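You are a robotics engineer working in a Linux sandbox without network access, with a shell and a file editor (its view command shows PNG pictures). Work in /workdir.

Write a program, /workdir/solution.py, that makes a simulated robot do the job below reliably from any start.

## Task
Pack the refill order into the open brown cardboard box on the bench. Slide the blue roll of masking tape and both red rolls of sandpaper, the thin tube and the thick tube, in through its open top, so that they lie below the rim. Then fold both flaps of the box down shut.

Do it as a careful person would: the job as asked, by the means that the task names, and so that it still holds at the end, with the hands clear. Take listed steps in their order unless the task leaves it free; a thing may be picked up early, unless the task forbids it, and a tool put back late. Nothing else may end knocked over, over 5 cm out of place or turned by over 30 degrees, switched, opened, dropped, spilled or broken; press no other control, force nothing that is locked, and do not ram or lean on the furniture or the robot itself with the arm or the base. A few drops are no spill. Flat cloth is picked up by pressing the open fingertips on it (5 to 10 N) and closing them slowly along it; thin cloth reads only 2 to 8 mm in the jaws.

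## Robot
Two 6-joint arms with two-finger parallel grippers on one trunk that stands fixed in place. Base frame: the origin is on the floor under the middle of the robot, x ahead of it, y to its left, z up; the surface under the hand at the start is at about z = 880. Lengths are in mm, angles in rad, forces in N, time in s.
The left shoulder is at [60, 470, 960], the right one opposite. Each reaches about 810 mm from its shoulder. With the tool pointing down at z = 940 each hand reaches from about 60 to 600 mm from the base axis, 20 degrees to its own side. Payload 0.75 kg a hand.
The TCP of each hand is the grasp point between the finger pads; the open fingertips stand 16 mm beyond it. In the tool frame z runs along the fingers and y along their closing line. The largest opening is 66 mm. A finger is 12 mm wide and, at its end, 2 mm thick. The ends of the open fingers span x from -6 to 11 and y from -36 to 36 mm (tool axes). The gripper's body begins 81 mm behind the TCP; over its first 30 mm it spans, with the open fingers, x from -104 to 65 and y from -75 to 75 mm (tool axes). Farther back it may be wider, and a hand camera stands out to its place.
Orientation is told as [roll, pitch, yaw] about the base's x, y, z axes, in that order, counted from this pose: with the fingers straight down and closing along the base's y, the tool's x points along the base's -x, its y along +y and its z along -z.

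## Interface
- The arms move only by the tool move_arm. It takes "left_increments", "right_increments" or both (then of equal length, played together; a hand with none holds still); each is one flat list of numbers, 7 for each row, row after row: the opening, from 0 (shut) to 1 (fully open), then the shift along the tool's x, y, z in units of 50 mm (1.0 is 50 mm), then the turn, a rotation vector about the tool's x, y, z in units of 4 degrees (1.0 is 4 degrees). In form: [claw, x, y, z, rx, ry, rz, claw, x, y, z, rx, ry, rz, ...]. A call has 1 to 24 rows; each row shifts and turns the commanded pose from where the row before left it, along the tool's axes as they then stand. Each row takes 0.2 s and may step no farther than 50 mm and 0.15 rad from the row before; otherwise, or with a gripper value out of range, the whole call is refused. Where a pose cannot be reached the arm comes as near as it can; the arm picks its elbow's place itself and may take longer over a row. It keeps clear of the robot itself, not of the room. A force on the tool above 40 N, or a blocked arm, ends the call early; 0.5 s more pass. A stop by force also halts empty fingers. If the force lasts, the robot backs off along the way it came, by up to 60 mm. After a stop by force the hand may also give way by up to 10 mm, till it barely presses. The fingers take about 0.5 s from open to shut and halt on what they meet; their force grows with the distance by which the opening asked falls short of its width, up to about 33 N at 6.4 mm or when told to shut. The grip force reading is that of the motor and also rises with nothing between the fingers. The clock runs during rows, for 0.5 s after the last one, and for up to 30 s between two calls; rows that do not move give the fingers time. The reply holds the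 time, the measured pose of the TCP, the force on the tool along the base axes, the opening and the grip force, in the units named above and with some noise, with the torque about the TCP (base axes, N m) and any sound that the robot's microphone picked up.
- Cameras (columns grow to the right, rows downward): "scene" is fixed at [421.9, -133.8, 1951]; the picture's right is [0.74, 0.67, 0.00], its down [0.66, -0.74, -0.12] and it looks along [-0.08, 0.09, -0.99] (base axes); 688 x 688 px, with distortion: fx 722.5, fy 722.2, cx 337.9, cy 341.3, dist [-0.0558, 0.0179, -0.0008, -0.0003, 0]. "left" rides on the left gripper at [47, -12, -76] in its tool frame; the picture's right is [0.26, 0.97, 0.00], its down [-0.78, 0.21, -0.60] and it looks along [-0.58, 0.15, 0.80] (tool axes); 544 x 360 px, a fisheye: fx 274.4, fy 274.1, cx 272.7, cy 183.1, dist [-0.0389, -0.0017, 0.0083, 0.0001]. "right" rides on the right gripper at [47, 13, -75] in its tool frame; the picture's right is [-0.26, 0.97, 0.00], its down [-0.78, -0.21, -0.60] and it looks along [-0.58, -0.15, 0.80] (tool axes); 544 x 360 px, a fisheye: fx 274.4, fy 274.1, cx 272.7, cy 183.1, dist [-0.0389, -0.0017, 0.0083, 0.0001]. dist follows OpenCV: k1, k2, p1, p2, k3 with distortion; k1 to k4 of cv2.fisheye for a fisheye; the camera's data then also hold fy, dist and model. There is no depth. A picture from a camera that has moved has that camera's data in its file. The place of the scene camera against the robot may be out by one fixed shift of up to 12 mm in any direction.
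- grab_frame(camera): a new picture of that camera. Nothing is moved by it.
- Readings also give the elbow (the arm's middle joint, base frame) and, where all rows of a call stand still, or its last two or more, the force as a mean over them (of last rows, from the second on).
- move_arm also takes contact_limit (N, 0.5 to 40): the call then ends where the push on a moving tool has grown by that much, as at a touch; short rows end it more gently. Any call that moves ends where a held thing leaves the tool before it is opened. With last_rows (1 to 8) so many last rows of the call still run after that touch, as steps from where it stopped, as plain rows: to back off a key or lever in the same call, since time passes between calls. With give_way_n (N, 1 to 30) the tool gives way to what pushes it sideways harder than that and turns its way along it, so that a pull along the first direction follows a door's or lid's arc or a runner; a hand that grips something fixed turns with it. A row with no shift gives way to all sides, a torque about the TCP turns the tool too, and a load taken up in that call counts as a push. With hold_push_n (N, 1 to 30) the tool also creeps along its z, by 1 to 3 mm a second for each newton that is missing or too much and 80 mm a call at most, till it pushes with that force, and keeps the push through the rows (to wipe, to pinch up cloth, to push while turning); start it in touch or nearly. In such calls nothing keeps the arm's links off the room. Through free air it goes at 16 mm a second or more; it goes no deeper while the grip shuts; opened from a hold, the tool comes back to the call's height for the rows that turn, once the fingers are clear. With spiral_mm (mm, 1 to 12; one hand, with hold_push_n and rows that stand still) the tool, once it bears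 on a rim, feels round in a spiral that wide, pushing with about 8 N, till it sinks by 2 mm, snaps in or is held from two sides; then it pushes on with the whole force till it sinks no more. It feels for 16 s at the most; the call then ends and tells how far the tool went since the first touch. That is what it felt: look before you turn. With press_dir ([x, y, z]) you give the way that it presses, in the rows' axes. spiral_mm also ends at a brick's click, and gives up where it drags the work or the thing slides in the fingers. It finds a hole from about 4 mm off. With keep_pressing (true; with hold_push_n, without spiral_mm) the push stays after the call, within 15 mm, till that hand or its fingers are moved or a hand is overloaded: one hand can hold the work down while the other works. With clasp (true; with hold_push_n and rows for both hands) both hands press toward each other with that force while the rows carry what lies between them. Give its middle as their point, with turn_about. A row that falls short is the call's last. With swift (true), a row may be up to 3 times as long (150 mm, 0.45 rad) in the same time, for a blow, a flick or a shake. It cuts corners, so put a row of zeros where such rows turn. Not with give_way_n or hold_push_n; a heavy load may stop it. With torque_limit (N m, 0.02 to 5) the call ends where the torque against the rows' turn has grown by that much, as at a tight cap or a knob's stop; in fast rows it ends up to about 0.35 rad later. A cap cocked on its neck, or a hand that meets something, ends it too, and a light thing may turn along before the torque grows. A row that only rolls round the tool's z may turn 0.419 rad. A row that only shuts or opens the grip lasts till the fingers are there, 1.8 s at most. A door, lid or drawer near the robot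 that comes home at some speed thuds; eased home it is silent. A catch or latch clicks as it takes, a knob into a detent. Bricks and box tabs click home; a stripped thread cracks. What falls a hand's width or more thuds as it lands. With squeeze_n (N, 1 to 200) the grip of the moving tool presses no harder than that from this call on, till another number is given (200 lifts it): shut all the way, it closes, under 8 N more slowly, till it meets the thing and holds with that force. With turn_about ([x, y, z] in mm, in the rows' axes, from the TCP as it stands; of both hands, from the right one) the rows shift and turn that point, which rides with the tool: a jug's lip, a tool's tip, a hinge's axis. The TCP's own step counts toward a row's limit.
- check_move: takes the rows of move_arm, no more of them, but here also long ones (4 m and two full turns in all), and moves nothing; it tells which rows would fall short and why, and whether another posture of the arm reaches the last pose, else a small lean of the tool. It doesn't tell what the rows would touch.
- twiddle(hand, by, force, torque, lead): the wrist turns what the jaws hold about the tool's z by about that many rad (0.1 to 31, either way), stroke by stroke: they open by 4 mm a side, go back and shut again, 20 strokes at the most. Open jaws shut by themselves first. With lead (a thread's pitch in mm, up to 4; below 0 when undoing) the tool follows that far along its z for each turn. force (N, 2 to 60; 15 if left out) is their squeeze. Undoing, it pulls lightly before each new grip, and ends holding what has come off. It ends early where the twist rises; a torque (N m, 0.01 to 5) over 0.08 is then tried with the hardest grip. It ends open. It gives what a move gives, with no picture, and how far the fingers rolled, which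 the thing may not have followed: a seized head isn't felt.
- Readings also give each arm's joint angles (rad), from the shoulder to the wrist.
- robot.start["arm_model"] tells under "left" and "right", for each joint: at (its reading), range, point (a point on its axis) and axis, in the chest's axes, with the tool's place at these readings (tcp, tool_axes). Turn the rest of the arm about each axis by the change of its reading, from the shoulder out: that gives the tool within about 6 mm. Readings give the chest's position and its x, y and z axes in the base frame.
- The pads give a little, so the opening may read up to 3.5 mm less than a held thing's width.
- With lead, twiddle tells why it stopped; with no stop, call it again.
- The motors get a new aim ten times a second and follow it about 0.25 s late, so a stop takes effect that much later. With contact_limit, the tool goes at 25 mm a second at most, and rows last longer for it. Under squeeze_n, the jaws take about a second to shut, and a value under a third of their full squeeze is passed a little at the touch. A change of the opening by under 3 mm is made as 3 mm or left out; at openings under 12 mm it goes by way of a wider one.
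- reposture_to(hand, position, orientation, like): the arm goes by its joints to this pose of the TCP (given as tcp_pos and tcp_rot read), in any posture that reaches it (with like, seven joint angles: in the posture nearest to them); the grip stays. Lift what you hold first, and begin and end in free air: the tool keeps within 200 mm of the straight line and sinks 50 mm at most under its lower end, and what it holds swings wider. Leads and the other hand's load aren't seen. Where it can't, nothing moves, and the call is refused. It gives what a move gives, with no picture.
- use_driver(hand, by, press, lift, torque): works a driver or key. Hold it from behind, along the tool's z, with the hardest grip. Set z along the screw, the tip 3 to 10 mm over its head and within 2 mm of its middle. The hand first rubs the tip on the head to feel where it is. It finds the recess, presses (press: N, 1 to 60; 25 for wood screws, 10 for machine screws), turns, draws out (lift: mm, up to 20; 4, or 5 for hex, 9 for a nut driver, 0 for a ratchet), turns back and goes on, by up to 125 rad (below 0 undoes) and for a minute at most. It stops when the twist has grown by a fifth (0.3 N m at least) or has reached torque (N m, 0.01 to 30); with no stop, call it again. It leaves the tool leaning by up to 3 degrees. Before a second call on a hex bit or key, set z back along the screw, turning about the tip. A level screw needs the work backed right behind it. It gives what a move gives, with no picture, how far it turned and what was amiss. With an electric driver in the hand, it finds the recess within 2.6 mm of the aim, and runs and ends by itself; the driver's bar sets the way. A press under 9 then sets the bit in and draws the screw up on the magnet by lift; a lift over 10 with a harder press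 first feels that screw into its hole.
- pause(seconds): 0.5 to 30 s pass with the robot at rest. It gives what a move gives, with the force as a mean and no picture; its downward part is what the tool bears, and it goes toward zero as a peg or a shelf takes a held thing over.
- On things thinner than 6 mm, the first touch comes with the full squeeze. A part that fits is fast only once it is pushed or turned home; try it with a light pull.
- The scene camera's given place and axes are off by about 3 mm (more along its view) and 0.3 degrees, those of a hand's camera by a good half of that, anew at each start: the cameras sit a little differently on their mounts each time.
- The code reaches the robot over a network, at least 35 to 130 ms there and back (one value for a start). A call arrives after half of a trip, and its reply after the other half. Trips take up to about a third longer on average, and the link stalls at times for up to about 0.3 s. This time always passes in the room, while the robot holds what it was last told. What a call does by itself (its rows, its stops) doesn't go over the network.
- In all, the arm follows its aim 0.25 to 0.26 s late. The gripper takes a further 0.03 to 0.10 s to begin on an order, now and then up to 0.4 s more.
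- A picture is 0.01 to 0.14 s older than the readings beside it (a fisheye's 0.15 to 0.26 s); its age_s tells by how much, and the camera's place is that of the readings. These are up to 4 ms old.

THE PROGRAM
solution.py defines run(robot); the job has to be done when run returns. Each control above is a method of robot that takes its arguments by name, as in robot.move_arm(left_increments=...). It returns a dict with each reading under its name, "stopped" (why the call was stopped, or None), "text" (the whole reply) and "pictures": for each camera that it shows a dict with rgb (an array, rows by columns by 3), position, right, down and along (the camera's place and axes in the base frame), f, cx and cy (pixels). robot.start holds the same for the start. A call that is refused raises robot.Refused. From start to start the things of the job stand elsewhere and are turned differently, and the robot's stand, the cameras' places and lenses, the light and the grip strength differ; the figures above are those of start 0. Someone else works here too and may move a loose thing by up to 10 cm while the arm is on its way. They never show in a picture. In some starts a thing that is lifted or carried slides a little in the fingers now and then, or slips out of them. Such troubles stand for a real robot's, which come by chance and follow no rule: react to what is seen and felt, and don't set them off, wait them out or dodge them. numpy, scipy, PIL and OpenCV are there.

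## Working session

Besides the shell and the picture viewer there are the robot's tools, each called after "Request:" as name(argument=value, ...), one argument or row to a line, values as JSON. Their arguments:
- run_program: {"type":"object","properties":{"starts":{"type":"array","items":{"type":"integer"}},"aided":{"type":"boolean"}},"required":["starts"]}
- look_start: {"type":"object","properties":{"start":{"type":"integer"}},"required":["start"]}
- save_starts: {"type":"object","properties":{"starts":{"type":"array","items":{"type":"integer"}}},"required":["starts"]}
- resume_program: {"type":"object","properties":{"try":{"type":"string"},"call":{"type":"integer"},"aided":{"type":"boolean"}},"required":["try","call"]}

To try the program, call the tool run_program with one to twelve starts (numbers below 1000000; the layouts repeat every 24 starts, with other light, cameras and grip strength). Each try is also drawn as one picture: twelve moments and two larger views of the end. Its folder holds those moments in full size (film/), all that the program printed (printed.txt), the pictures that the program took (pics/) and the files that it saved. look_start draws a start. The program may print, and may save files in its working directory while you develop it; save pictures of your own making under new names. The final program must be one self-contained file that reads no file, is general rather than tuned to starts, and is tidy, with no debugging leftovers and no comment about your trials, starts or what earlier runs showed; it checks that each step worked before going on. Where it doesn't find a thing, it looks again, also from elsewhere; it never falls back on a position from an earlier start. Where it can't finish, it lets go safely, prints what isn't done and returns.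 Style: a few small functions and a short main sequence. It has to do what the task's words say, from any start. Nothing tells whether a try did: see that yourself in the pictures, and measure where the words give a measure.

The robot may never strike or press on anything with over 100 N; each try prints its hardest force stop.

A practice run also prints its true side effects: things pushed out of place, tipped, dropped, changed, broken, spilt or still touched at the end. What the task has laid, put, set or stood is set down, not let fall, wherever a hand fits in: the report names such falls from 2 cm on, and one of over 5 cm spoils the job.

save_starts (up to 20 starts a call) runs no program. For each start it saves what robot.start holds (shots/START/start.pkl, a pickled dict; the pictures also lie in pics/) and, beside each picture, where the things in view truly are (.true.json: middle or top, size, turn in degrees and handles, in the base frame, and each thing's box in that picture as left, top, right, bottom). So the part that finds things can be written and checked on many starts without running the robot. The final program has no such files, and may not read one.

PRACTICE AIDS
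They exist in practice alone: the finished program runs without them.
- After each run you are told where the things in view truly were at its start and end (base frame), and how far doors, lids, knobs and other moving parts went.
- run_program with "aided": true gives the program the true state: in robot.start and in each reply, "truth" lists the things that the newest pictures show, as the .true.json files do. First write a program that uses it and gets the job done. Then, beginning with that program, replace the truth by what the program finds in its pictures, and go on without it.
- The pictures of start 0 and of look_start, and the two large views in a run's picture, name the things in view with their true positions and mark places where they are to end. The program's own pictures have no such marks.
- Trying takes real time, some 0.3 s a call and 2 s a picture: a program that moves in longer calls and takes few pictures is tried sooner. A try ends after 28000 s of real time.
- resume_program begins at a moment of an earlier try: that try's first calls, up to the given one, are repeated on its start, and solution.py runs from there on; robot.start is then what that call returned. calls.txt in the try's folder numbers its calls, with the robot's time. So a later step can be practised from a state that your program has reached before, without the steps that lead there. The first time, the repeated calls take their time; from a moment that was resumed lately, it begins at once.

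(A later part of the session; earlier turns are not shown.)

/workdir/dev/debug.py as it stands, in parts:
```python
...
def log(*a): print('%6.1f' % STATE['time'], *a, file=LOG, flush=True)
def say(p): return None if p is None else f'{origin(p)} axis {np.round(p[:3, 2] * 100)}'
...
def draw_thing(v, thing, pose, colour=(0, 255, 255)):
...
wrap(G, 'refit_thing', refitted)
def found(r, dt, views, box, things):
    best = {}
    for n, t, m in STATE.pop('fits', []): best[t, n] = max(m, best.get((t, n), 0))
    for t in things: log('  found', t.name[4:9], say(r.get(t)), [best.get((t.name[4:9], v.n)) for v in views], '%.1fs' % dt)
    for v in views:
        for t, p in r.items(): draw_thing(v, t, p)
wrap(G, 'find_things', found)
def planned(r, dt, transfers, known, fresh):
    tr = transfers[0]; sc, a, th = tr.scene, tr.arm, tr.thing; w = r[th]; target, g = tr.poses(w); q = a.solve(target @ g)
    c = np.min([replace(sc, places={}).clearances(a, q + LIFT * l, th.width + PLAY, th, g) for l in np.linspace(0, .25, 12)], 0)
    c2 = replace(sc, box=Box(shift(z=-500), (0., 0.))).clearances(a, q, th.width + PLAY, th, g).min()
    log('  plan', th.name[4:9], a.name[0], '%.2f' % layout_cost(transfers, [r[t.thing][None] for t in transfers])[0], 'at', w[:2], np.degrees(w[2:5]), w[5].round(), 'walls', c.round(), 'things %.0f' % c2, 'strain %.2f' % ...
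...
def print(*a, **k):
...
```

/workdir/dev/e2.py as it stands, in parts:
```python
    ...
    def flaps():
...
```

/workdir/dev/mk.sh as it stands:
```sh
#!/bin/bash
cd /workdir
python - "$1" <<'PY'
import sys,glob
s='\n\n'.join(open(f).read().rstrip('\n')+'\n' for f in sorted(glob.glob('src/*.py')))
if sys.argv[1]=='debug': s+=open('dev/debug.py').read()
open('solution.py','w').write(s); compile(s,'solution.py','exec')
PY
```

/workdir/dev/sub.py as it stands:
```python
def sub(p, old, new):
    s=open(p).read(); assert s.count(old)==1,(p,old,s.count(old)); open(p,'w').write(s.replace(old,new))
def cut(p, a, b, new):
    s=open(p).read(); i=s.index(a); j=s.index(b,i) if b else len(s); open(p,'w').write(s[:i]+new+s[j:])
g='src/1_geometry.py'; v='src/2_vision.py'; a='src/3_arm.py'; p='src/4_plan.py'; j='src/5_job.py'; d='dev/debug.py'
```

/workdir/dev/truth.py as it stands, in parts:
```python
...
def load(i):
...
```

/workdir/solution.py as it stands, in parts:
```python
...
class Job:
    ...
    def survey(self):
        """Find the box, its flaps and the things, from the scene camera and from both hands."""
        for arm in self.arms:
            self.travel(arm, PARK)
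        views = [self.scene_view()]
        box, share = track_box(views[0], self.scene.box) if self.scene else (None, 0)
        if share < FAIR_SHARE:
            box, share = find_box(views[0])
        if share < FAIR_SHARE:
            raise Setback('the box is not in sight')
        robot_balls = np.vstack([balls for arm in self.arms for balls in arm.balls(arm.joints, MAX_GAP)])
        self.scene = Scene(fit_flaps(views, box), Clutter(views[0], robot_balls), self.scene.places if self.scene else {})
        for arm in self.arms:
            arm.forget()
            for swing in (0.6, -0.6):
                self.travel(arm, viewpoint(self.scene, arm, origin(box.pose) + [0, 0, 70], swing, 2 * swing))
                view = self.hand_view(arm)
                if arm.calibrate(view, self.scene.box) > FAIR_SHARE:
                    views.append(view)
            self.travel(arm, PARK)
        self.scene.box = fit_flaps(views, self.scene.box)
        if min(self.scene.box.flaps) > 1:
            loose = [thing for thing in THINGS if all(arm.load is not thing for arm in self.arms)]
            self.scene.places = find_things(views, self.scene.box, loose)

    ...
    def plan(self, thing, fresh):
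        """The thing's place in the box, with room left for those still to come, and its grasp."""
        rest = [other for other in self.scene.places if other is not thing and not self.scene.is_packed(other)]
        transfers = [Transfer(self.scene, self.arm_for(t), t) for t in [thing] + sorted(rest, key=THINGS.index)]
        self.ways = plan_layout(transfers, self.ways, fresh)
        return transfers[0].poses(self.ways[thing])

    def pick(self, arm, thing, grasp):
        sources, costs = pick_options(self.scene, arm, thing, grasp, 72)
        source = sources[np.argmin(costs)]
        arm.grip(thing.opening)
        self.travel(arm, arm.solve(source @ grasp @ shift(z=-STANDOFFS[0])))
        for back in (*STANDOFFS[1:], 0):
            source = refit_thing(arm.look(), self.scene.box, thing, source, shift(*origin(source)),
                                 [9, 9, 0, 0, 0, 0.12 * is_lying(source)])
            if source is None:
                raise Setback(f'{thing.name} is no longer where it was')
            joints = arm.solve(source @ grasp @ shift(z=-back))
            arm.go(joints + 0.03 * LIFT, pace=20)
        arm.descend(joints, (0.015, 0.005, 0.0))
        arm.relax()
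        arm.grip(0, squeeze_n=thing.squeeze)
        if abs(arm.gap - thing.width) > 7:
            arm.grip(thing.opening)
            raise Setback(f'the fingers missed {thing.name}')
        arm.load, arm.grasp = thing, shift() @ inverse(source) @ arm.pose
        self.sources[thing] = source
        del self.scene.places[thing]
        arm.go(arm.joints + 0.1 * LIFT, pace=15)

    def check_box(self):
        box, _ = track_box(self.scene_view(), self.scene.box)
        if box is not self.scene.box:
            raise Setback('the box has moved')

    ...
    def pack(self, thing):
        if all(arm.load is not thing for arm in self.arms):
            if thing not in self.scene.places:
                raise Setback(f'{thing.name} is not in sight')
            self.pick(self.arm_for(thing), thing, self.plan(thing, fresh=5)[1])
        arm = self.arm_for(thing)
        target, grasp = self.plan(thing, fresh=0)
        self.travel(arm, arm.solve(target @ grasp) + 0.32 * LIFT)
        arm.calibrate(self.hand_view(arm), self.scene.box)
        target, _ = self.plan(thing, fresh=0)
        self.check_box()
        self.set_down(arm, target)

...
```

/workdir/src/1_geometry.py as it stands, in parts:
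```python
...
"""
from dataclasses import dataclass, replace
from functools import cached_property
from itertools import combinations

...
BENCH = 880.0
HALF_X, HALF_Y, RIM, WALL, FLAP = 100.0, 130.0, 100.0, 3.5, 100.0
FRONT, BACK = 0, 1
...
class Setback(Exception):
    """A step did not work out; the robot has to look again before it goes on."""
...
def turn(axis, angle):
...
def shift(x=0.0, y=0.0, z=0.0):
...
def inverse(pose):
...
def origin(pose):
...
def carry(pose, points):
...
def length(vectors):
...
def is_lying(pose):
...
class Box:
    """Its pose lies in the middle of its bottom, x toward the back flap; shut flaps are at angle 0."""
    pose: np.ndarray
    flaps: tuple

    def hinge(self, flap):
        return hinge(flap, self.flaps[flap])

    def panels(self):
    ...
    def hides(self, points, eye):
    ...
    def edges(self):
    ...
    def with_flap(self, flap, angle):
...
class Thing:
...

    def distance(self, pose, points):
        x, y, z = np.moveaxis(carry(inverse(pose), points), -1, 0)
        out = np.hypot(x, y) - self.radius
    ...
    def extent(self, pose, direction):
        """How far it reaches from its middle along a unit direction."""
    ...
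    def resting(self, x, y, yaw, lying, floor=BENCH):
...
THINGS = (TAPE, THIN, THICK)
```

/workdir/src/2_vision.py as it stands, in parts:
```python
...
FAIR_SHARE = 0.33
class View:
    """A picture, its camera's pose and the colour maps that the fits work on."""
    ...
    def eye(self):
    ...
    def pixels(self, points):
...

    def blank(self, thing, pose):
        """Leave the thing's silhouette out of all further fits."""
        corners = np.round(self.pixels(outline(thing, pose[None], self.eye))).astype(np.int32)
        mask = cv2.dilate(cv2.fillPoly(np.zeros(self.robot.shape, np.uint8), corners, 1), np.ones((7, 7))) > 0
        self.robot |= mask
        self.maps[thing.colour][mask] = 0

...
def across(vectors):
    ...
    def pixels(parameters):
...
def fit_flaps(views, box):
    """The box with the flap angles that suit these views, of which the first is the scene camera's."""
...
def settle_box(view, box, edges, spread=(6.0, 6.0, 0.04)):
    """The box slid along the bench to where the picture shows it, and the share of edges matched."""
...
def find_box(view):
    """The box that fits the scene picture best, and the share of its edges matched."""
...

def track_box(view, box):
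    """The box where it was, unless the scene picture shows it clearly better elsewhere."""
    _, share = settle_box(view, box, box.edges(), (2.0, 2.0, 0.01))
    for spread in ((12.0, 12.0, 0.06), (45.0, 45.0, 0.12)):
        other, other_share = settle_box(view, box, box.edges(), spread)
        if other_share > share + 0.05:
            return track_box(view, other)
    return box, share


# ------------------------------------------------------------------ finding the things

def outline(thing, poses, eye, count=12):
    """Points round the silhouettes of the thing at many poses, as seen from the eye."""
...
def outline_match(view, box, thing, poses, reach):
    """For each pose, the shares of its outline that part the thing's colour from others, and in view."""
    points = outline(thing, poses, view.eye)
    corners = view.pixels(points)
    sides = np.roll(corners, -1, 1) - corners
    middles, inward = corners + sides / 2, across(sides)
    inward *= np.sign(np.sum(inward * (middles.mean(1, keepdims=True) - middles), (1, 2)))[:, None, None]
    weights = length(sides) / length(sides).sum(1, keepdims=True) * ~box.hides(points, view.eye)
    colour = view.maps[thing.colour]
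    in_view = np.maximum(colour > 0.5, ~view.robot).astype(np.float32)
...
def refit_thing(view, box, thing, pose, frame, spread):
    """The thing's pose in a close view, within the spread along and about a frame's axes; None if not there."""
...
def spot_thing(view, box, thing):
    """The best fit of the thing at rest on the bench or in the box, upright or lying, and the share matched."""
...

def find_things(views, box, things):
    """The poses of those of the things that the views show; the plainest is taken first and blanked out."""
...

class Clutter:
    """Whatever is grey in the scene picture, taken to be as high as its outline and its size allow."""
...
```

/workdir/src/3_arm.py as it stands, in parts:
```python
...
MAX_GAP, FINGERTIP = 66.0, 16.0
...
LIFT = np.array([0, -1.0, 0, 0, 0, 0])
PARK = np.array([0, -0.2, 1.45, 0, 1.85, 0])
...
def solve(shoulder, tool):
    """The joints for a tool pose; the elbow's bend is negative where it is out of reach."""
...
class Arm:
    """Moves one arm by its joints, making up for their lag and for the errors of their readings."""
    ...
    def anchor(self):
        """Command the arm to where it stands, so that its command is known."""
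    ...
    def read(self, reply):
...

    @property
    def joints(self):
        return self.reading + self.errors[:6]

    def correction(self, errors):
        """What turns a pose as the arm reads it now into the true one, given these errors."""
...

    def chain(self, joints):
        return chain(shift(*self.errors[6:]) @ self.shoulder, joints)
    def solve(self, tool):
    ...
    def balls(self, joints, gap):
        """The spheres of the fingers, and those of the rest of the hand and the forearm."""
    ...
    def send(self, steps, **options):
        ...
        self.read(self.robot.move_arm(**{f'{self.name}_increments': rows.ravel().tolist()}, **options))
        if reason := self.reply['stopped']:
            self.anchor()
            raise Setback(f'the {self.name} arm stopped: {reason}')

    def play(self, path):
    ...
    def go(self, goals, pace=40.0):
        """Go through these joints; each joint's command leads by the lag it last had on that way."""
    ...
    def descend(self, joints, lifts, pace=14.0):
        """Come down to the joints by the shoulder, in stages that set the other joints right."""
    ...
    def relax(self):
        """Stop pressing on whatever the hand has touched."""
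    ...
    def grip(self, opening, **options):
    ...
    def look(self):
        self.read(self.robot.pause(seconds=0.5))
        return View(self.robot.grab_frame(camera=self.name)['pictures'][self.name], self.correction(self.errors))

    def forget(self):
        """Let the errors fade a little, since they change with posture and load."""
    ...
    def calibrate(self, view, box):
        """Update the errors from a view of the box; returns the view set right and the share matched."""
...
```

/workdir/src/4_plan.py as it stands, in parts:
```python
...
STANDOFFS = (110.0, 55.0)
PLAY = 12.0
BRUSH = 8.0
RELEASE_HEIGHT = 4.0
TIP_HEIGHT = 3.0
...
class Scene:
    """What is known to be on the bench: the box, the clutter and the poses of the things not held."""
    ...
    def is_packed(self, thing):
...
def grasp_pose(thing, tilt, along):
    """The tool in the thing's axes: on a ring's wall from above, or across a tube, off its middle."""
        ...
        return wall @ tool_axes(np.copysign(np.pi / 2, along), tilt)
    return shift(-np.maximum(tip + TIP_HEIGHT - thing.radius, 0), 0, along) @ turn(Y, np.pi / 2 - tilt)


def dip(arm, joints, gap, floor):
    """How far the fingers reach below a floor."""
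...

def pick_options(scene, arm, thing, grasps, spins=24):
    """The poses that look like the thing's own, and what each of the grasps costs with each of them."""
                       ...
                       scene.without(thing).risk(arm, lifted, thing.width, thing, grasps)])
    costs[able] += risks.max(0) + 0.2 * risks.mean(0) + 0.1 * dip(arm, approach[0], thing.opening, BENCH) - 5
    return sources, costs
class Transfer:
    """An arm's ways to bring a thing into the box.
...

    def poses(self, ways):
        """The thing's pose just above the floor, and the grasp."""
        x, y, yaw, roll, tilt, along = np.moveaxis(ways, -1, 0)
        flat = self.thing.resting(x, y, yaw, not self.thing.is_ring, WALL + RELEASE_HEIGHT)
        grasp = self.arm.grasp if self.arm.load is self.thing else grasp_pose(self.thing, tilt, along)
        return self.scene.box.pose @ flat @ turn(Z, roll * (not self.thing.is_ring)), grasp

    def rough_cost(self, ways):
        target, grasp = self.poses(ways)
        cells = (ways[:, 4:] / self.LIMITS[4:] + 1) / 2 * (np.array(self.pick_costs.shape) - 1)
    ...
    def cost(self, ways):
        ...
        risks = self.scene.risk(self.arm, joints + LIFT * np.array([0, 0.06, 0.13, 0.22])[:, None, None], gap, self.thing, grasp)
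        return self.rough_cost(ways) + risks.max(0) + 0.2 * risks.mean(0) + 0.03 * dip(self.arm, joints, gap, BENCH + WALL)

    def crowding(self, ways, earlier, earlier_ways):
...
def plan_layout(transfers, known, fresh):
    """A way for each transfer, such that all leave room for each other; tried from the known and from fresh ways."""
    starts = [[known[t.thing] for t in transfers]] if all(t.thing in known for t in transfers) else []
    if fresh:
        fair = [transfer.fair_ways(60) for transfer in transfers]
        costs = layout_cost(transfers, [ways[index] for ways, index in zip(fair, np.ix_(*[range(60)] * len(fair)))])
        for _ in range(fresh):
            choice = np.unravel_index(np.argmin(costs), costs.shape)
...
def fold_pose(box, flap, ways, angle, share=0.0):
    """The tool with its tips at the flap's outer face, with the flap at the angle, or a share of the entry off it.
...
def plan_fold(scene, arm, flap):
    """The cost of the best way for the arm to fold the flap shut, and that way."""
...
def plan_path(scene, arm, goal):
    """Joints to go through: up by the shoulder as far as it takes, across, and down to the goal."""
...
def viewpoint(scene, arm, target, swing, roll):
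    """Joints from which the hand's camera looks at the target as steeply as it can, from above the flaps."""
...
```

View /workdir/dev/z.png

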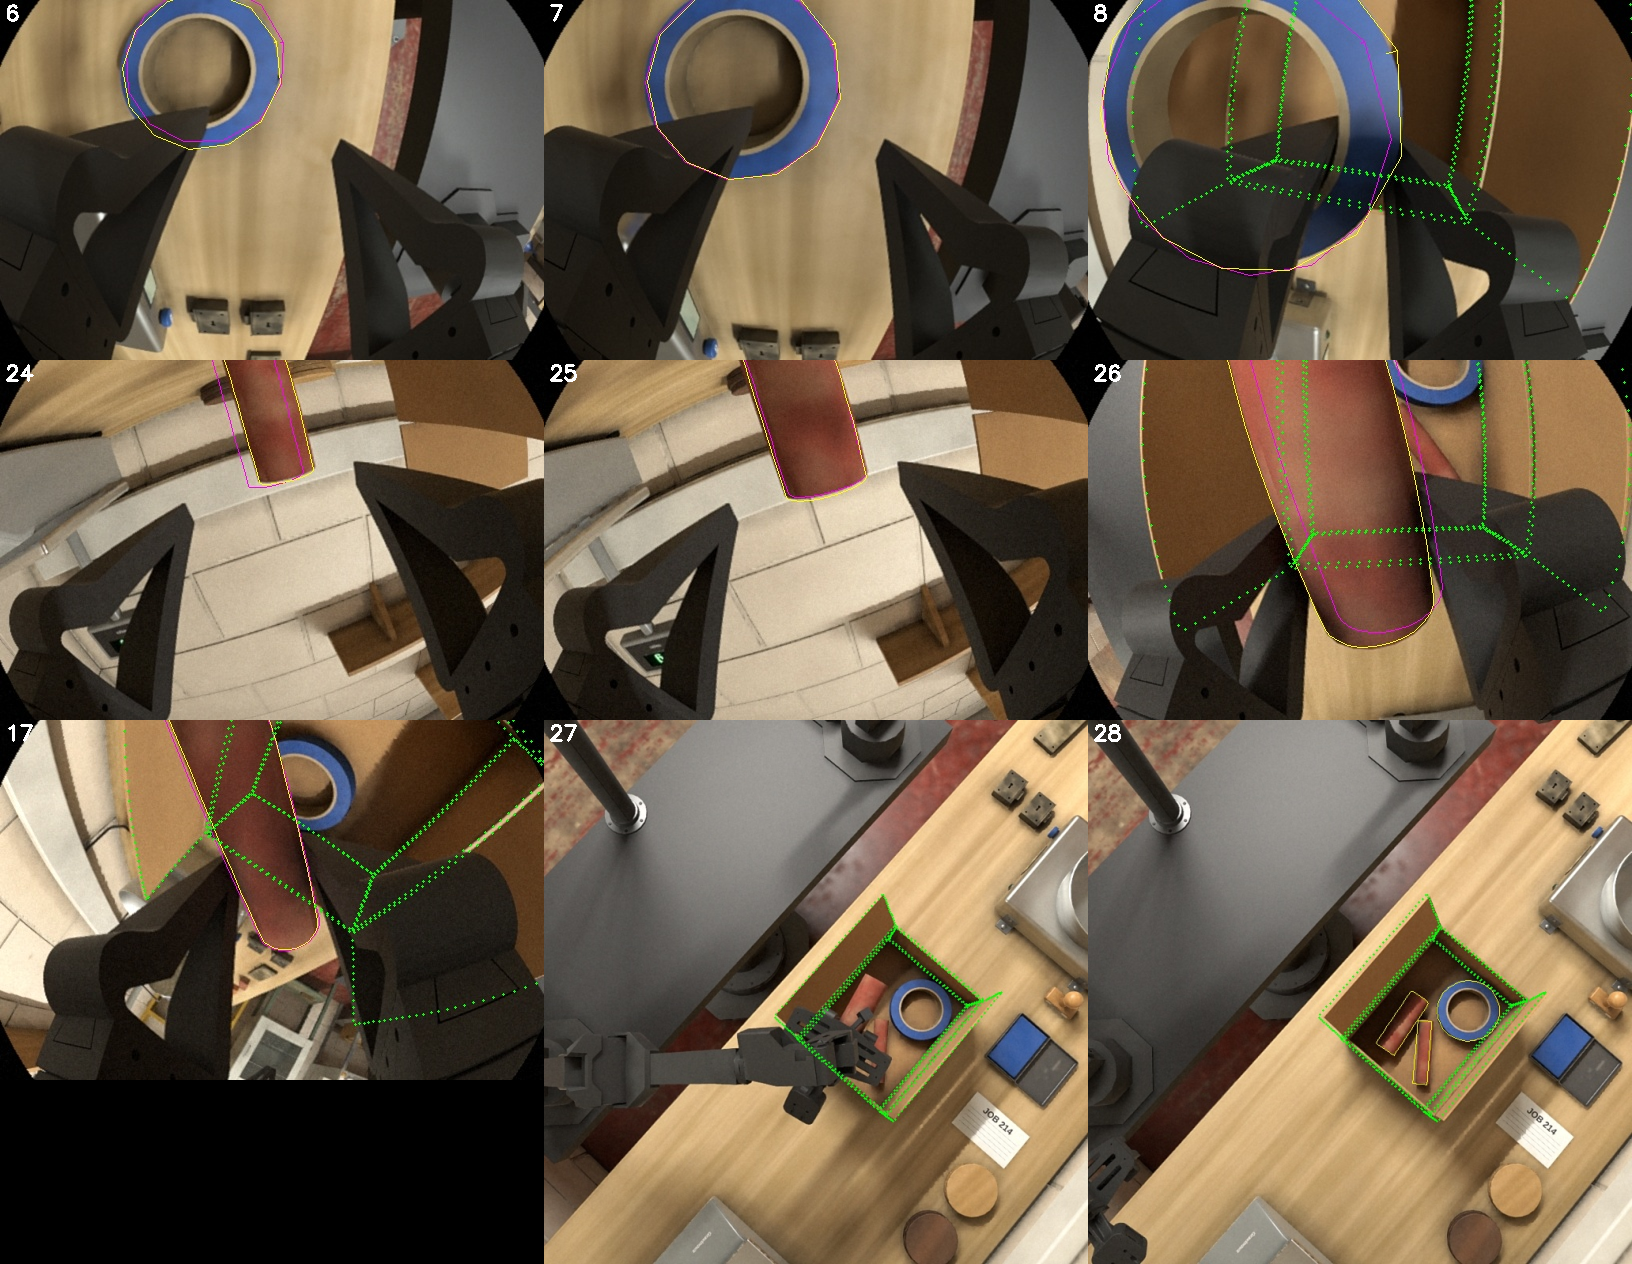

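```bash
cd /workdir && python - <<'EOF'
exec(open('dev/sub.py').read())
sub(v,"def outline(thing, poses, eye, count=12):","def outline(thing, poses, eye, count=24):")
sub(v,"""    points = outline(thing, poses, view.eye)
    corners = view.pixels(points)
    sides = np.roll(corners, -1, 1) - corners
    middles, inward = corners + sides / 2, across(sides)
""","""    points = outline(thing, poses, view.eye)
    corners, middles = view.pixels(points[:, ::2]), view.pixels(points[:, 1::2])
    sides = np.roll(corners, -1, 1) - corners
    inward = across(sides)
""")
sub(v,"~box.hides(points, view.eye)\n    colour","~box.hides(points[:, 1::2], view.eye)\n    colour")
cut(v,"    def blank(","        self.robot |= mask",'''    def blank(self, thing, pose):
        """Leave the thing's silhouette, with a margin, out of all further fits."""
        wider = replace(thing, radius=thing.radius + 4, height=thing.height + 8)
        corners = np.round(self.pixels(outline(wider, pose[None], self.eye))).astype(np.int32)
        mask = cv2.fillPoly(np.zeros(self.robot.shape, np.uint8), corners, 1) > 0
''')
cut(v,"def find_things(","class Clutter",'''def find_things(views, box, things, least):
    """The poses of the things of which a view shows at least this share; the plainest is taken first."""
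    fits = [(*spot_thing(view, box, thing), thing) for thing in things for view in views]
    pose, matched, thing = max(fits, key=lambda fit: fit[1], default=(None, 0, None))
    if matched < least:
        return {}
    for view in views:
        view.blank(thing, pose)
    return {thing: pose} | find_things(views, box, [other for other in things if other is not thing], least)


''')
cut(v,"def track_box(","# ------------------------------------------------------------------ finding the things",'''def track_box(view, box):
    """The box about where it was, unless the scene picture shows it clearly better elsewhere."""
    box, share = settle_box(view, box, box.edges(), (2.0, 2.0, 0.01))
    for spread in ((12.0, 12.0, 0.06), (45.0, 45.0, 0.12)):
        other, other_share = settle_box(view, box, box.edges(), spread)
        if other_share > share + 0.05:
            return track_box(view, other)
    return box, share


''')
# planning
sub(p,"shift(-np.maximum(tip + TIP_HEIGHT - thing.radius, 0), 0, along)","shift(-np.maximum(tip + TIP_HEIGHT - thing.radius, 4), 0, along)")
cut(p,"def dip(","def pick_options",'''def dip(tool, gap, floor):
    """How far the fingertips reach below a floor."""
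    tips = np.array([[x, y * (gap / 2 + 2), FINGERTIP] for x in (-6, 9) for y in (-1, 1)])
    return np.maximum(floor - carry(tool, tips)[..., Z].min(-1), 0)


''')
sub(p,"0.1 * dip(arm, approach[0], thing.opening, BENCH) - 5","0.1 * dip(tools[able], thing.opening, BENCH + 2) - 5")
cut(p,"    def poses(self, ways):","    def rough_cost",'''    def poses(self, ways):
        """The thing's pose when it and the fingertips are just above the floor, and the grasp."""
        x, y, yaw, roll, tilt, along = np.moveaxis(ways, -1, 0)
        lying = not self.thing.is_ring
        flat = self.scene.box.pose @ self.thing.resting(x, y, yaw, lying, WALL) @ turn(Z, roll * lying)
        grasp = self.arm.grasp if self.arm.load is self.thing else grasp_pose(self.thing, tilt, along)
        return shift(z=RELEASE_HEIGHT + dip(flat @ grasp, self.thing.width + PLAY, BENCH + WALL)) @ flat, grasp

''')
sub(p,"""        return self.rough_cost(ways) + risks.max(0) + 0.2 * risks.mean(0) + 0.03 * dip(self.arm, joints, gap, BENCH + WALL)
""","""        fall = target[..., Z, 3] - self.thing.extent(target, np.eye(3)[Z]) - BENCH - WALL - RELEASE_HEIGHT
        return self.rough_cost(ways) + risks.max(0) + 0.2 * risks.mean(0) + 0.005 * fall ** 2
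""")
sub(p,"RELEASE_HEIGHT = 4.0","RELEASE_HEIGHT = 5.0")
EOF
cat > src/5_job.py <<'EOF'
# ------------------------------------------------------------------ the job

ATTEMPTS = 6
SHUT = np.radians(4)
FLAP_NAMES = {FRONT: 'the front flap', BACK: 'the back flap'}


class Job:
    """The robot, what it knows of the bench, and its actions."""

    def __init__(self, robot):
        self.robot = robot
        self.arms = [Arm(robot, 'left'), Arm(robot, 'right')]
        self.scene, self.ways, self.sources, self.folding = None, {}, {}, False

    def travel(self, arm, joints):
        arm.go(plan_path(self.scene, arm, joints) if self.scene else joints)

    def park(self, arm):
        if np.abs(arm.joints - PARK).max() > 0.1:
            self.travel(arm, PARK)

    def scene_view(self):
        view = View(self.robot.grab_frame(camera='scene')['pictures']['scene'])
        for arm in self.arms:
            if arm.load:
                view.blank(arm.load, arm.load_pose)
        return view

    def hand_view(self, arm):
        """A view from the hand, which also tells how its load now sits in the fingers."""
        view = arm.look()
        if arm.load:
            held = refit_thing(view, self.scene.box, arm.load, arm.load_pose, arm.pose, [6, 1.5, 4, 0.04, 0.15, 0.04])
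            if held is not None:
                arm.grasp = inverse(held) @ arm.pose
            view.blank(arm.load, arm.load_pose)
        return view

    def look_at(self, arm, target, swing=0.0):
        self.travel(arm, viewpoint(self.scene, arm, target, swing, 2 * swing))
        return self.hand_view(arm)

    def locate_box(self, view):
        box, share = track_box(view, self.scene.box) if self.scene else (None, 0)
        if share < FAIR_SHARE + 0.1:
            box, share = max((box, share), find_box(view), key=lambda fit: fit[1])
        if share < FAIR_SHARE:
            raise Setback('the box is not in sight')
        return box

    def locate_things(self, views):
        """Look for the things in the scene picture, then in the hands' views, then all over the bench."""
        def missing():
            return [thing for thing in THINGS if thing not in places and not self.holder(thing)]

        box, places = self.scene.box, {}
        places |= find_things(views[:1], box, missing(), 0.55)
        for view, (thing, pose) in product(views, places.items()):
            view.blank(thing, pose)
        places |= find_things(views, box, missing(), 0.25)
        for arm in self.arms:
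            for x, y in ((450, 300), (650, 250), (500, 550)):
                if missing():
                    view = self.look_at(arm, np.array([x, y * arm.side, BENCH]))
                    for thing, pose in places.items():
                        view.blank(thing, pose)
                    places |= find_things([view], box, missing(), 0.4)
            self.park(arm)
        self.scene.places = places

    def survey(self):
        """Find the box, its flaps and the things, and let each arm measure its errors on the box."""
        for arm in self.arms:
            self.park(arm)
        views = [self.scene_view()]
        box = self.locate_box(views[0])
        robot_balls = np.vstack([balls for arm in self.arms for balls in arm.balls(arm.joints, MAX_GAP)])
        self.scene = Scene(box, Clutter(views[0], robot_balls), self.scene.places if self.scene else {})
        for arm in self.arms:
            arm.forget()
            for swing in (0.6, -0.6):
                view = self.look_at(arm, origin(box.pose) + [0, 0, 70], swing)
                if arm.calibrate(view, box) > FAIR_SHARE:
                    views.append(view)
            self.park(arm)
        self.scene.box = fit_flaps(views, box)
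        if not self.folding:
            self.locate_things(views)

    def check_box(self):
        box, _ = track_box(self.scene_view(), self.scene.box)
        if length(box.edges() - self.scene.box.edges()).max() > 6:
            raise Setback('the box has moved')

    def holder(self, thing):
        return next((arm for arm in self.arms if arm.load is thing), None)

    def arm_for(self, thing):
        return self.holder(thing) or min(self.arms, key=lambda arm: length(origin(self.scene.places[thing] - arm.shoulder)))

    def plan(self, thing, fresh=0):
        """The thing's place in the box, with room left for those still to come, and its grasp."""
        rest = [other for other in THINGS if other in self.scene.places and not self.scene.is_packed(other)]
        transfers = [Transfer(self.scene, self.arm_for(other), other) for other in dict.fromkeys([thing] + rest)]
        self.ways |= plan_layout(transfers, self.ways, fresh)
        return transfers[0].poses(self.ways[thing])

    def pick(self, arm, thing, grasp):
        sources, costs = pick_options(self.scene, arm, thing, grasp, 72)
        source = sources[np.argmin(costs)]
        arm.grip(thing.opening)
        self.travel(arm, arm.solve(source @ grasp @ shift(z=-STANDOFFS[0])))
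        for back in (*STANDOFFS[1:], 0):
            source = refit_thing(arm.look(), self.scene.box, thing, source, shift(*origin(source)),
                                 [9, 9, 0, 0, 0, 0.12 * is_lying(source)])
            if source is None:
                raise Setback(f'{thing.name} is no longer where it was')
            joints = arm.solve(source @ grasp @ shift(z=-back))
            arm.go(joints + 0.03 * LIFT, pace=20)
        arm.descend(joints, (0.015, 0.005, 0.0))
        arm.relax()
        arm.grip(0, squeeze_n=thing.squeeze)
        if not thing.fills(arm.gap):
            arm.grip(thing.opening)
            raise Setback(f'the fingers missed {thing.name}')
        arm.load, arm.grasp, self.sources[thing] = thing, grasp, source
        del self.scene.places[thing]
        arm.go(arm.joints + 0.1 * LIFT, pace=15)

    def set_down(self, arm, target):
        thing, joints = arm.load, arm.solve(target @ arm.grasp)
        self.travel(arm, joints + 0.24 * LIFT)
        arm.descend(joints, (0.18, 0.11, 0.05, 0.015, 0.0))
        arm.relax()
        self.scene.places[thing], arm.load = arm.load_pose, None
        arm.grip(thing.width + PLAY)
        arm.go(arm.joints + 0.22 * LIFT, pace=20)

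    def pack(self, thing):
        if not self.holder(thing) and thing not in self.scene.places:
            raise Setback(f'{thing.name} is not in sight')
        arm = self.arm_for(thing)
        target, grasp = self.plan(thing, fresh=5)
        if not arm.load:
            self.pick(arm, thing, grasp)
        self.travel(arm, arm.solve(target @ grasp) + 0.32 * LIFT)
        arm.calibrate(self.hand_view(arm), self.scene.box)
        target, _ = self.plan(thing)
        self.check_box()
        self.set_down(arm, target)

    def fold(self, flap):
        box, self.folding = self.scene.box, True
        (_, way), arm = min(((plan_fold(self.scene, arm, flap), arm) for arm in self.arms), key=lambda plan: plan[0][0])
        arm.grip(0)
        entry = arm.solve(fold_pose(box, flap, way, box.flaps[flap], 1.0))
        self.travel(arm, entry + 0.16 * LIFT)
        self.check_box()
        arm.descend(entry, (0.08, 0.0))
        angles = np.concatenate([np.arange(box.flaps[flap], 0.35, -0.12), np.arange(0.3, -0.07, -0.03)])
        arm.go(arm.solve(fold_pose(box, flap, way, angles)))
        arm.go(arm.solve(fold_pose(box, flap, way, angles[-1])), pace=2)
        self.scene.box = box.with_flap(flap, 0.0)
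        arm.go(arm.joints + 0.12 * LIFT, pace=15)

    def open_steps(self):
        """The steps that can be taken now and are not done, as a name, an action and its object."""
        things = [thing for thing in THINGS if not self.folding and not self.scene.is_packed(thing)]
        if things:
            return [(f'packing {thing.name}', self.pack, thing) for thing in sorted(things, key=lambda t: not self.holder(t))]
        return [(f'folding {name}', self.fold, flap) for flap, name in FLAP_NAMES.items() if self.scene.box.flaps[flap] > SHUT]

    def put_back(self):
        for arm in self.arms:
            if arm.load:
                self.set_down(arm, shift(z=RELEASE_HEIGHT) @ self.sources[arm.load])
            self.park(arm)


def run(robot):
    job, tried = Job(robot), Counter()
    for _ in range(5 * ATTEMPTS):
        try:
            job.survey()
            steps = [step for step in job.open_steps() if tried[step[0]] < ATTEMPTS]
            if not steps:
                break
            name, action, target = steps[0]
            tried[name] += 1
            action(target)
        except Setback as setback:
            print(f'Looking again: {setback}.')
    job.put_back()
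    print('Not done:', [step[0] for step in job.open_steps()])
EOF
python - <<'EOF'
import os; os.chdir('/workdir')
exec(open('dev/sub.py').read())
sub(g,"from dataclasses import","from collections import Counter\nfrom dataclasses import")
sub(g,"from itertools import combinations","from itertools import combinations, product")
sub(g,"    def distance(self, pose, points):",'''    def fills(self, gap):
        """Whether shut jaws with this gap hold it; the pads and a card tube give a little."""
        return -11 < gap - self.width < 6

    def distance(self, pose, points):''')
sub(a,"    def chain(self, joints):",'''    @property
    def load_pose(self):
        return self.pose @ inverse(self.grasp)

    def chain(self, joints):''')
sub(a,"""        if reason := self.reply['stopped']:
            self.anchor()
            raise Setback(f'the {self.name} arm stopped: {reason}')
""","""        reason = self.reply['stopped']
        if reason:
            self.anchor()
        if self.load and not self.load.fills(self.gap):
            reason, self.load = f'{self.load.name} slipped out', None
        if reason:
            raise Setback(f'{self.name} arm: {reason}')
""")
sub(p,"""    if fresh:
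        fair""","""    if fresh or not starts:
        fair""")
sub(p,"for _ in range(fresh):","for _ in range(max(fresh, 1)):")
cut(d,"def found(","def planned",'''def found(r, dt, views, box, things, least):
    best = {}
    for n, t, m in STATE.get('fits', []): best[t, n] = max(m, best.get((t, n), 0))
    for t in things[:]:
        if STATE.get('depth', 0) == 0: log('  found', t.name[4:9], say(r.get(t)), [best.get((t.name[4:9], v.n)) for v in views], '%.1fs' % dt)
    for v in views:
        for t, p in r.items(): draw_thing(v, t, p)
_ft = find_things
def find_things(*a):
    STATE['depth'] = STATE.get('depth', 0) + 1; t0 = time.process_time()
    try: r = _ft(*a)
    finally: STATE['depth'] -= 1
    found(r, time.process_time() - t0, *a); return r
''')
EOF
dev/mk.sh debug
```

```text
(no output)
```

Request:
run_program(
  starts=[0,2,3,4,5,6],
  aided=true,
)

```text
start 0: the program ran to its end; ended at 489 s after 204 calls; force stops 0; side effects: none; picture: runs/010_start0/film.png
truly, at the start (base frame, mm): sanding sleeve middle [440.0, -247.0, 893.0], turned 0.0 degrees; packing box inside top [470.0, 20.0, 884.0], turned -90.0 degrees; sanding sleeve middle [546.0, -224.0, 937.0], turned -3.0 degrees; masking tape middle [424.0, 251.0, 892.0], turned -93.0 degrees; packing box front flap middle [348.0, 20.0, 1028.0], turned to 115.0 degrees (shut 0.0, open 200.0); packing box back flap middle [569.0, 20.0, 1032.0], turned to 88.0 degrees (shut 0.0, open 200.0); grimy cabinet lock middle [359.0, 540.0, 890.0], turned -88.0 degrees; ultrasonic bath start button middle [477.0, 510.0, 916.0], slid to -0.0 (shut 0.0, open 4.0); grimy cabinet lock middle [429.0, 540.0, 890.0], turned -90.0 degrees; packing box middle [470.0, 20.0, 930.0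], turned -90.0 degrees; tarnished brass finger plate middle [355.0, 740.0, 886.0], turned -94.0 degrees; polisher mop middle [595.0, 731.0, 1050.0], turned to -0.0 degrees (shut 0.0, open 360.0)
truly, at the end (base frame, mm): sanding sleeve middle [507.0, -35.0, 897.0], turned -34.0 degrees; masking tape middle [501.0, 77.0, 896.0], turned -10.0 degrees; packing box front flap middle [418.0, 21.0, 982.0], turned to -0.0 degrees (shut 0.0, open 200.0); packing box back flap middle [520.0, 21.0, 982.0], turned to -0.0 degrees (shut 0.0, open 200.0); grimy cabinet lock middle [359.0, 540.0, 890.0], turned -88.0 degrees; grimy cabinet lock middle [429.0, 540.0, 890.0], turned -90.0 degrees; ultrasonic bath start button middle [477.0, 510.0, 916.0], slid to -0.0 (shut 0.0, open 4.0); tarnished brass finger plate middle [355.0, 740.0, 886.0], turned -94.0 degrees; shop scale middle [625.0, -570.0, 1090.0], turned -90.0 degrees
truly, parts that move: packing box front flap turns from 0 (shut) to 200 (open) degrees: 115 at the start, -0 to 115.1 on the way, -0 at the end; packing box back flap turns from 0 (shut) to 200 (open) degrees: 88 at the start, -0 to 88 on the way, -0 at the end; ultrasonic bath start button slides from 0 (shut) to 4 (open) mm: -0 at the start, -0 to -0 on the way, -0 at the end; polisher mop turns from 0 (shut) to 360 (open) degrees: -0 at the start, -0 to -0 on the way, -0 at the end; foam drawer slides from 0 (shut) to 357 (open) mm: 0 at the start, 0 to 0 on the way, 0 at the end; shop scale tare button slides from 0 (shut) to 2 (open) mm: -0 at the start, -0 to -0 on the way, -0 at the end; paper drawer slides from 0 (shut) to 357 (open) mm: 0 at the start, 0 to 0 on the way, 0 at the end
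Not done: []

start 2: the program ran to its end; ended at 1031 s after 427 calls; force stops 9, the hardest at 40 N; side effects: none; picture: runs/010_start2/film.png
truly, at the start (base frame, mm): sanding sleeve middle [440.0, -197.0, 893.0], turned 0.0 degrees; packing box inside top [470.0, 70.0, 884.0], turned -90.0 degrees; sanding sleeve middle [488.0, -264.0, 937.0], turned 96.0 degrees; masking tape middle [445.0, 286.0, 892.0], turned 68.0 degrees; packing box front flap middle [348.0, 70.0, 1028.0], turned to 115.0 degrees (shut 0.0, open 200.0); packing box back flap middle [569.0, 70.0, 1032.0], turned to 88.0 degrees (shut 0.0, open 200.0); packing box middle [470.0, 70.0, 930.0], turned -90.0 degrees
truly, at the end (base frame, mm): sanding sleeve middle [479.0, 6.0, 897.0], turned 38.0 degrees; sanding sleeve middle [514.0, 79.0, 904.0], turned -25.0 degrees; masking tape middle [439.0, 129.0, 896.0], turned -130.0 degrees; packing box front flap middle [416.0, 67.0, 982.0], turned to -0.0 degrees (shut 0.0, open 200.0); packing box back flap middle [518.0, 68.0, 982.0], turned to -0.0 degrees (shut 0.0, open 200.0); grimy cabinet lock middle [359.0, 590.0, 890.0], turned -88.0 degrees; shop scale tare button middle [481.0, -580.0, 944.0], slid to -0.0 (shut 0.0, open 2.0); ultrasonic bath start button middle [477.0, 560.0, 916.0], slid to -0.0 (shut 0.0, open 4.0); grimy cabinet lock middle [429.0, 590.0, 890.0], turned -90.0 degrees; shop scale middle [625.0, -520.0, 1090.0], turned -90.0 degrees; finishing room light switch middle [0.0, -745.0, 1301.0], turned to 50.0 degrees (shut 0.0, open 50.0)
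truly, parts that move: packing box front flap turns from 0 (shut) to 200 (open) degrees: 115 at the start, -0 to 115 on the way, -0 at the end; packing box back flap turns from 0 (shut) to 200 (open) degrees: 88 at the start, 0 to 88 on the way, -0 at the end; ultrasonic bath start button slides from 0 (shut) to 4 (open) mm: -0 at the start, -0 to -0 on the way, -0 at the end; shop scale tare button slides from 0 (shut) to 2 (open) mm: -0 at the start, -0 to -0 on the way, -0 at the end; foam drawer slides from 0 (shut) to 357 (open) mm: 0 at the start, 0 to 0 on the way, 0 at the end; finishing room light switch turns from 0 (shut) to 50 (open) degrees: 50 at the start, 50 to 50 on the way, 50 at the end; polisher mop turns from 0 (shut) to 360 (open) degrees: -0 at the start, -0 to -0 on the way, -0 at the end
Looking again: the fingers missed the roll of masking tape.
Looking again: something is in the way of the right hand.
Looking again: right arm: stopped in row 9 (right hand): the force on the tool passed its limit at 40 N (the readings are from after the stop); the commanded pose is now the measured one.
Looking again: right arm: stopped in row 5 (right hand): the force on the tool passed its limit at 40 N (the readings are from after the stop); the commanded pose is now the measured one.
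Looking again: right arm: stopped in row 5 (right hand): the force on the tool passed its limit at 40 N (the readings are from after the stop); the commanded pose is now the measured one.
Looking again: right arm: stopped in row 5 (right hand): the force on the tool passed its limit at 40 N (the readings are from after the stop); the commanded pose is now the measured one.
Looking again: right arm: stopped in row 4 (right hand): the force on the tool passed its limit at 40 N (the readings are from after the stop); the commanded pose is now the measured one.
Looking again: right arm: stopped in row 4 (right hand): the force on the tool passed its limit at 40 N (the readings are from after the stop); the commanded pose is now the measured one.
Looking again: right arm: stopped in row 4 (right hand): the force on the tool passed its limit at 40 N (the readings are from after the stop); the commanded pose is now the measured one.
Looking again: right arm: stopped in row 6 (right hand): the force on the tool passed its limit at 40 N (the readings are from after the stop); the commanded pose is now the measured one.
Looking again: right arm: stopped in row 5 (right hand): the force on the tool passed its limit at 40 N (the readings are from after the stop); the commanded pose is now the measured one.
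Looking again: something is in the way of the left hand.
Not done: ['folding the front flap']

start 3: the program ran to its end; ended at 487 s after 208 calls; force stops 0; side effects: none; picture: runs/010_start3/film.png
truly, at the start (base frame, mm): sanding sleeve middle [440.0, -197.0, 893.0], turned 0.0 degrees; packing box inside top [470.0, 70.0, 884.0], turned -90.0 degrees; sanding sleeve middle [644.0, -167.0, 937.0], turned 170.0 degrees; masking tape middle [386.0, 314.0, 892.0], turned -128.0 degrees; packing box front flap middle [348.0, 70.0, 1028.0], turned to 115.0 degrees (shut 0.0, open 200.0); packing box back flap middle [569.0, 70.0, 1032.0], turned to 88.0 degrees (shut 0.0, open 200.0); shop scale tare button middle [481.0, -580.0, 944.0], slid to -0.0 (shut 0.0, open 2.0); packing box middle [470.0, 70.0, 930.0], turned -90.0 degrees; shop scale middle [625.0, -520.0, 1090.0], turned -90.0 degrees
truly, at the end (base frame, mm): sanding sleeve middle [512.0, 14.0, 897.0], turned -32.0 degrees; masking tape middle [503.0, 128.0, 896.0], turned -33.0 degrees; packing box front flap middle [419.0, 70.0, 982.0], turned to -0.0 degrees (shut 0.0, open 200.0); packing box back flap middle [521.0, 70.0, 982.0], turned to -0.0 degrees (shut 0.0, open 200.0); grimy cabinet lock middle [359.0, 590.0, 890.0], turned -88.0 degrees; shop scale tare button middle [481.0, -580.0, 944.0], slid to -0.0 (shut 0.0, open 2.0); ultrasonic bath start button middle [477.0, 560.0, 916.0], slid to -0.0 (shut 0.0, open 4.0); grimy cabinet lock middle [429.0, 590.0, 890.0], turned -90.0 degrees; shop scale middle [625.0, -520.0, 1090.0], turned -90.0 degrees
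truly, parts that move: packing box front flap turns from 0 (shut) to 200 (open) degrees: 115 at the start, -0 to 115 on the way, -0 at the end; packing box back flap turns from 0 (shut) to 200 (open) degrees: 88 at the start, -0 to 88 on the way, -0 at the end; shop scale tare button slides from 0 (shut) to 2 (open) mm: -0 at the start, -0 to -0 on the way, -0 at the end; ultrasonic bath start button slides from 0 (shut) to 4 (open) mm: -0 at the start, -0 to -0 on the way, -0 at the end; polisher mop turns from 0 (shut) to 360 (open) degrees: -0 at the start, -0 to -0 on the way, -0 at the end; foam drawer slides from 0 (shut) to 357 (open) mm: 0 at the start, 0 to 0 on the way, 0 at the end; paper drawer slides from 0 (shut) to 357 (open) mm: 0 at the start, 0 to 0 on the way, 0 at the end
Not done: []

start 4: the program ran to its end; ended at 495 s after 206 calls; force stops 0; side effects: none; picture: runs/010_start4/film.png
truly, at the start (base frame, mm): sanding sleeve middle [440.0, -197.0, 893.0], turned 0.0 degrees; packing box inside top [470.0, 70.0, 884.0], turned -90.0 degrees; sanding sleeve middle [592.0, -257.0, 937.0], turned 139.0 degrees; masking tape middle [553.0, 300.0, 892.0], turned 129.0 degrees; packing box front flap middle [348.0, 70.0, 1028.0], turned to 115.0 degrees (shut 0.0, open 200.0); packing box back flap middle [569.0, 70.0, 1032.0], turned to 88.0 degrees (shut 0.0, open 200.0); shop scale tare button middle [481.0, -580.0, 944.0], slid to -0.0 (shut 0.0, open 2.0); packing box middle [470.0, 70.0, 930.0], turned -90.0 degrees; shop scale middle [625.0, -520.0, 1090.0], turned -90.0 degrees
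truly, at the end (base frame, mm): sanding sleeve middle [501.0, 15.0, 897.0], turned -32.0 degrees; sanding sleeve middle [433.0, 91.0, 904.0], turned 44.0 degrees; masking tape middle [500.0, 132.0, 896.0], turned 150.0 degrees; packing box front flap middle [416.0, 72.0, 982.0], turned to -0.0 degrees (shut 0.0, open 200.0); packing box back flap middle [518.0, 72.0, 982.0], turned to -0.0 degrees (shut 0.0, open 200.0); grimy cabinet lock middle [359.0, 590.0, 890.0], turned -88.0 degrees; shop scale tare button middle [481.0, -580.0, 944.0], slid to -0.0 (shut 0.0, open 2.0); ultrasonic bath start button middle [477.0, 560.0, 916.0], slid to -0.0 (shut 0.0, open 4.0); grimy cabinet lock middle [429.0, 590.0, 890.0], turned -90.0 degrees; shop scale middle [625.0, -520.0, 1090.0], turned -90.0 degrees
truly, parts that move: packing box front flap turns from 0 (shut) to 200 (open) degrees: 115 at the start, -0 to 115 on the way, -0 at the end; packing box back flap turns from 0 (shut) to 200 (open) degrees: 88 at the start, -0 to 88 on the way, -0 at the end; shop scale tare button slides from 0 (shut) to 2 (open) mm: -0 at the start, -0 to -0 on the way, -0 at the end; ultrasonic bath start button slides from 0 (shut) to 4 (open) mm: -0 at the start, -0 to -0 on the way, -0 at the end; polisher mop turns from 0 (shut) to 360 (open) degrees: -0 at the start, -0 to -0 on the way, -0 at the end; foam drawer slides from 0 (shut) to 357 (open) mm: 0 at the start, 0 to 0 on the way, 0 at the end; paper drawer slides from 0 (shut) to 357 (open) mm: 0 at the start, 0 to 0 on the way, 0 at the end
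Not done: []

start 5: the program ran to its end; ended at 550 s after 226 calls; force stops 0; side effects: none; picture: runs/010_start5/film.png
truly, at the start (base frame, mm): sanding sleeve middle [490.0, -247.0, 893.0], turned 0.0 degrees; packing box inside top [520.0, 20.0, 884.0], turned -90.0 degrees; sanding sleeve middle [718.0, -234.0, 937.0], turned -111.0 degrees; masking tape middle [448.0, 239.0, 892.0], turned 108.0 degrees; packing box front flap middle [398.0, 20.0, 1028.0], turned to 115.0 degrees (shut 0.0, open 200.0); packing box back flap middle [619.0, 20.0, 1032.0], turned to 88.0 degrees (shut 0.0, open 200.0); grimy cabinet lock middle [409.0, 540.0, 890.0], turned -88.0 degrees; grimy cabinet lock middle [479.0, 540.0, 890.0], turned -90.0 degrees; ultrasonic bath start button middle [527.0, 510.0, 916.0], slid to -0.0 (shut 0.0, open 4.0); tarnished brass finger plate middle [405.0, 740.0, 886.0], turned -94.0 degrees; packing box middle [520.0, 20.0, 930.0], turned -90.0 degrees
truly, at the end (base frame, mm): sanding sleeve middle [558.0, -39.0, 897.0], turned -32.0 degrees; sanding sleeve middle [486.0, 22.0, 904.0], turned -159.0 degrees; masking tape middle [557.0, 77.0, 896.0], turned 128.0 degrees; packing box front flap middle [467.0, 18.0, 982.0], turned to -0.0 degrees (shut 0.0, open 200.0); packing box back flap middle [569.0, 19.0, 982.0], turned to -0.0 degrees (shut 0.0, open 200.0); grimy cabinet lock middle [409.0, 540.0, 890.0], turned -88.0 degrees; grimy cabinet lock middle [479.0, 540.0, 890.0], turned -90.0 degrees; ultrasonic bath start button middle [527.0, 510.0, 916.0], slid to -0.0 (shut 0.0, open 4.0); shop scale tare button middle [531.0, -630.0, 944.0], slid to -0.0 (shut 0.0, open 2.0)
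truly, parts that move: packing box front flap turns from 0 (shut) to 200 (open) degrees: 115 at the start, -0 to 115 on the way, -0 at the end; packing box back flap turns from 0 (shut) to 200 (open) degrees: 88 at the start, -0 to 88 on the way, -0 at the end; ultrasonic bath start button slides from 0 (shut) to 4 (open) mm: -0 at the start, -0 to -0 on the way, -0 at the end; foam drawer slides from 0 (shut) to 357 (open) mm: 0 at the start, 0 to 0 on the way, 0 at the end; shop scale tare button slides from 0 (shut) to 2 (open) mm: -0 at the start, -0 to -0 on the way, -0 at the end; polisher mop turns from 0 (shut) to 360 (open) degrees: -0 at the start, -0 to -0 on the way, -0 at the end
Looking again: the box has moved.
Not done: []

start 6: the program ran to its end; ended at 493 s after 203 calls; force stops 0; side effects: none; picture: runs/010_start6/film.png
truly, at the start (base frame, mm): sanding sleeve middle [440.0, -247.0, 893.0], turned 0.0 degrees; packing box inside top [470.0, 20.0, 884.0], turned -90.0 degrees; sanding sleeve middle [626.0, -278.0, 937.0], turned -143.0 degrees; masking tape middle [422.0, 331.0, 892.0], turned -164.0 degrees; packing box front flap middle [348.0, 20.0, 1028.0], turned to 115.0 degrees (shut 0.0, open 200.0); packing box back flap middle [569.0, 20.0, 1032.0], turned to 88.0 degrees (shut 0.0, open 200.0); grimy cabinet lock middle [359.0, 540.0, 890.0], turned -88.0 degrees; ultrasonic bath start button middle [477.0, 510.0, 916.0], slid to -0.0 (shut 0.0, open 4.0); grimy cabinet lock middle [429.0, 540.0, 890.0], turned -90.0 degrees; packing box middle [470.0, 20.0, 930.0], turned -90.0 degrees; tarnished brass finger plate middle [355.0, 740.0, 886.0], turned -94.0 degrees; polisher mop middle [595.0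, 731.0, 1050.0], turned to -0.0 degrees (shut 0.0, open 360.0)
truly, at the end (base frame, mm): sanding sleeve middle [442.0, -18.0, 904.0], turned -172.0 degrees; masking tape middle [498.0, 78.0, 896.0], turned 160.0 degrees; packing box front flap middle [418.0, 20.0, 982.0], turned to -0.0 degrees (shut 0.0, open 200.0); packing box back flap middle [520.0, 20.0, 982.0], turned to -0.0 degrees (shut 0.0, open 200.0); grimy cabinet lock middle [359.0, 540.0, 890.0], turned -88.0 degrees; grimy cabinet lock middle [429.0, 540.0, 890.0], turned -90.0 degrees; ultrasonic bath start button middle [477.0, 510.0, 916.0], slid to -0.0 (shut 0.0, open 4.0); tarnished brass finger plate middle [355.0, 740.0, 886.0], turned -94.0 degrees; shop scale middle [625.0, -570.0, 1090.0], turned -90.0 degrees
truly, parts that move: packing box front flap turns from 0 (shut) to 200 (open) degrees: 115 at the start, -0 to 115 on the way, -0 at the end; packing box back flap turns from 0 (shut) to 200 (open) degrees: 88 at the start, -0 to 88 on the way, -0 at the end; ultrasonic bath start button slides from 0 (shut) to 4 (open) mm: -0 at the start, -0 to -0 on the way, -0 at the end; polisher mop turns from 0 (shut) to 360 (open) degrees: -0 at the start, -0 to -0 on the way, -0 at the end; foam drawer slides from 0 (shut) to 357 (open) mm: 0 at the start, 0 to 0 on the way, 0 at the end; shop scale tare button slides from 0 (shut) to 2 (open) mm: -0 at the start, -0 to -0 on the way, -0 at the end
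Not done: []
```

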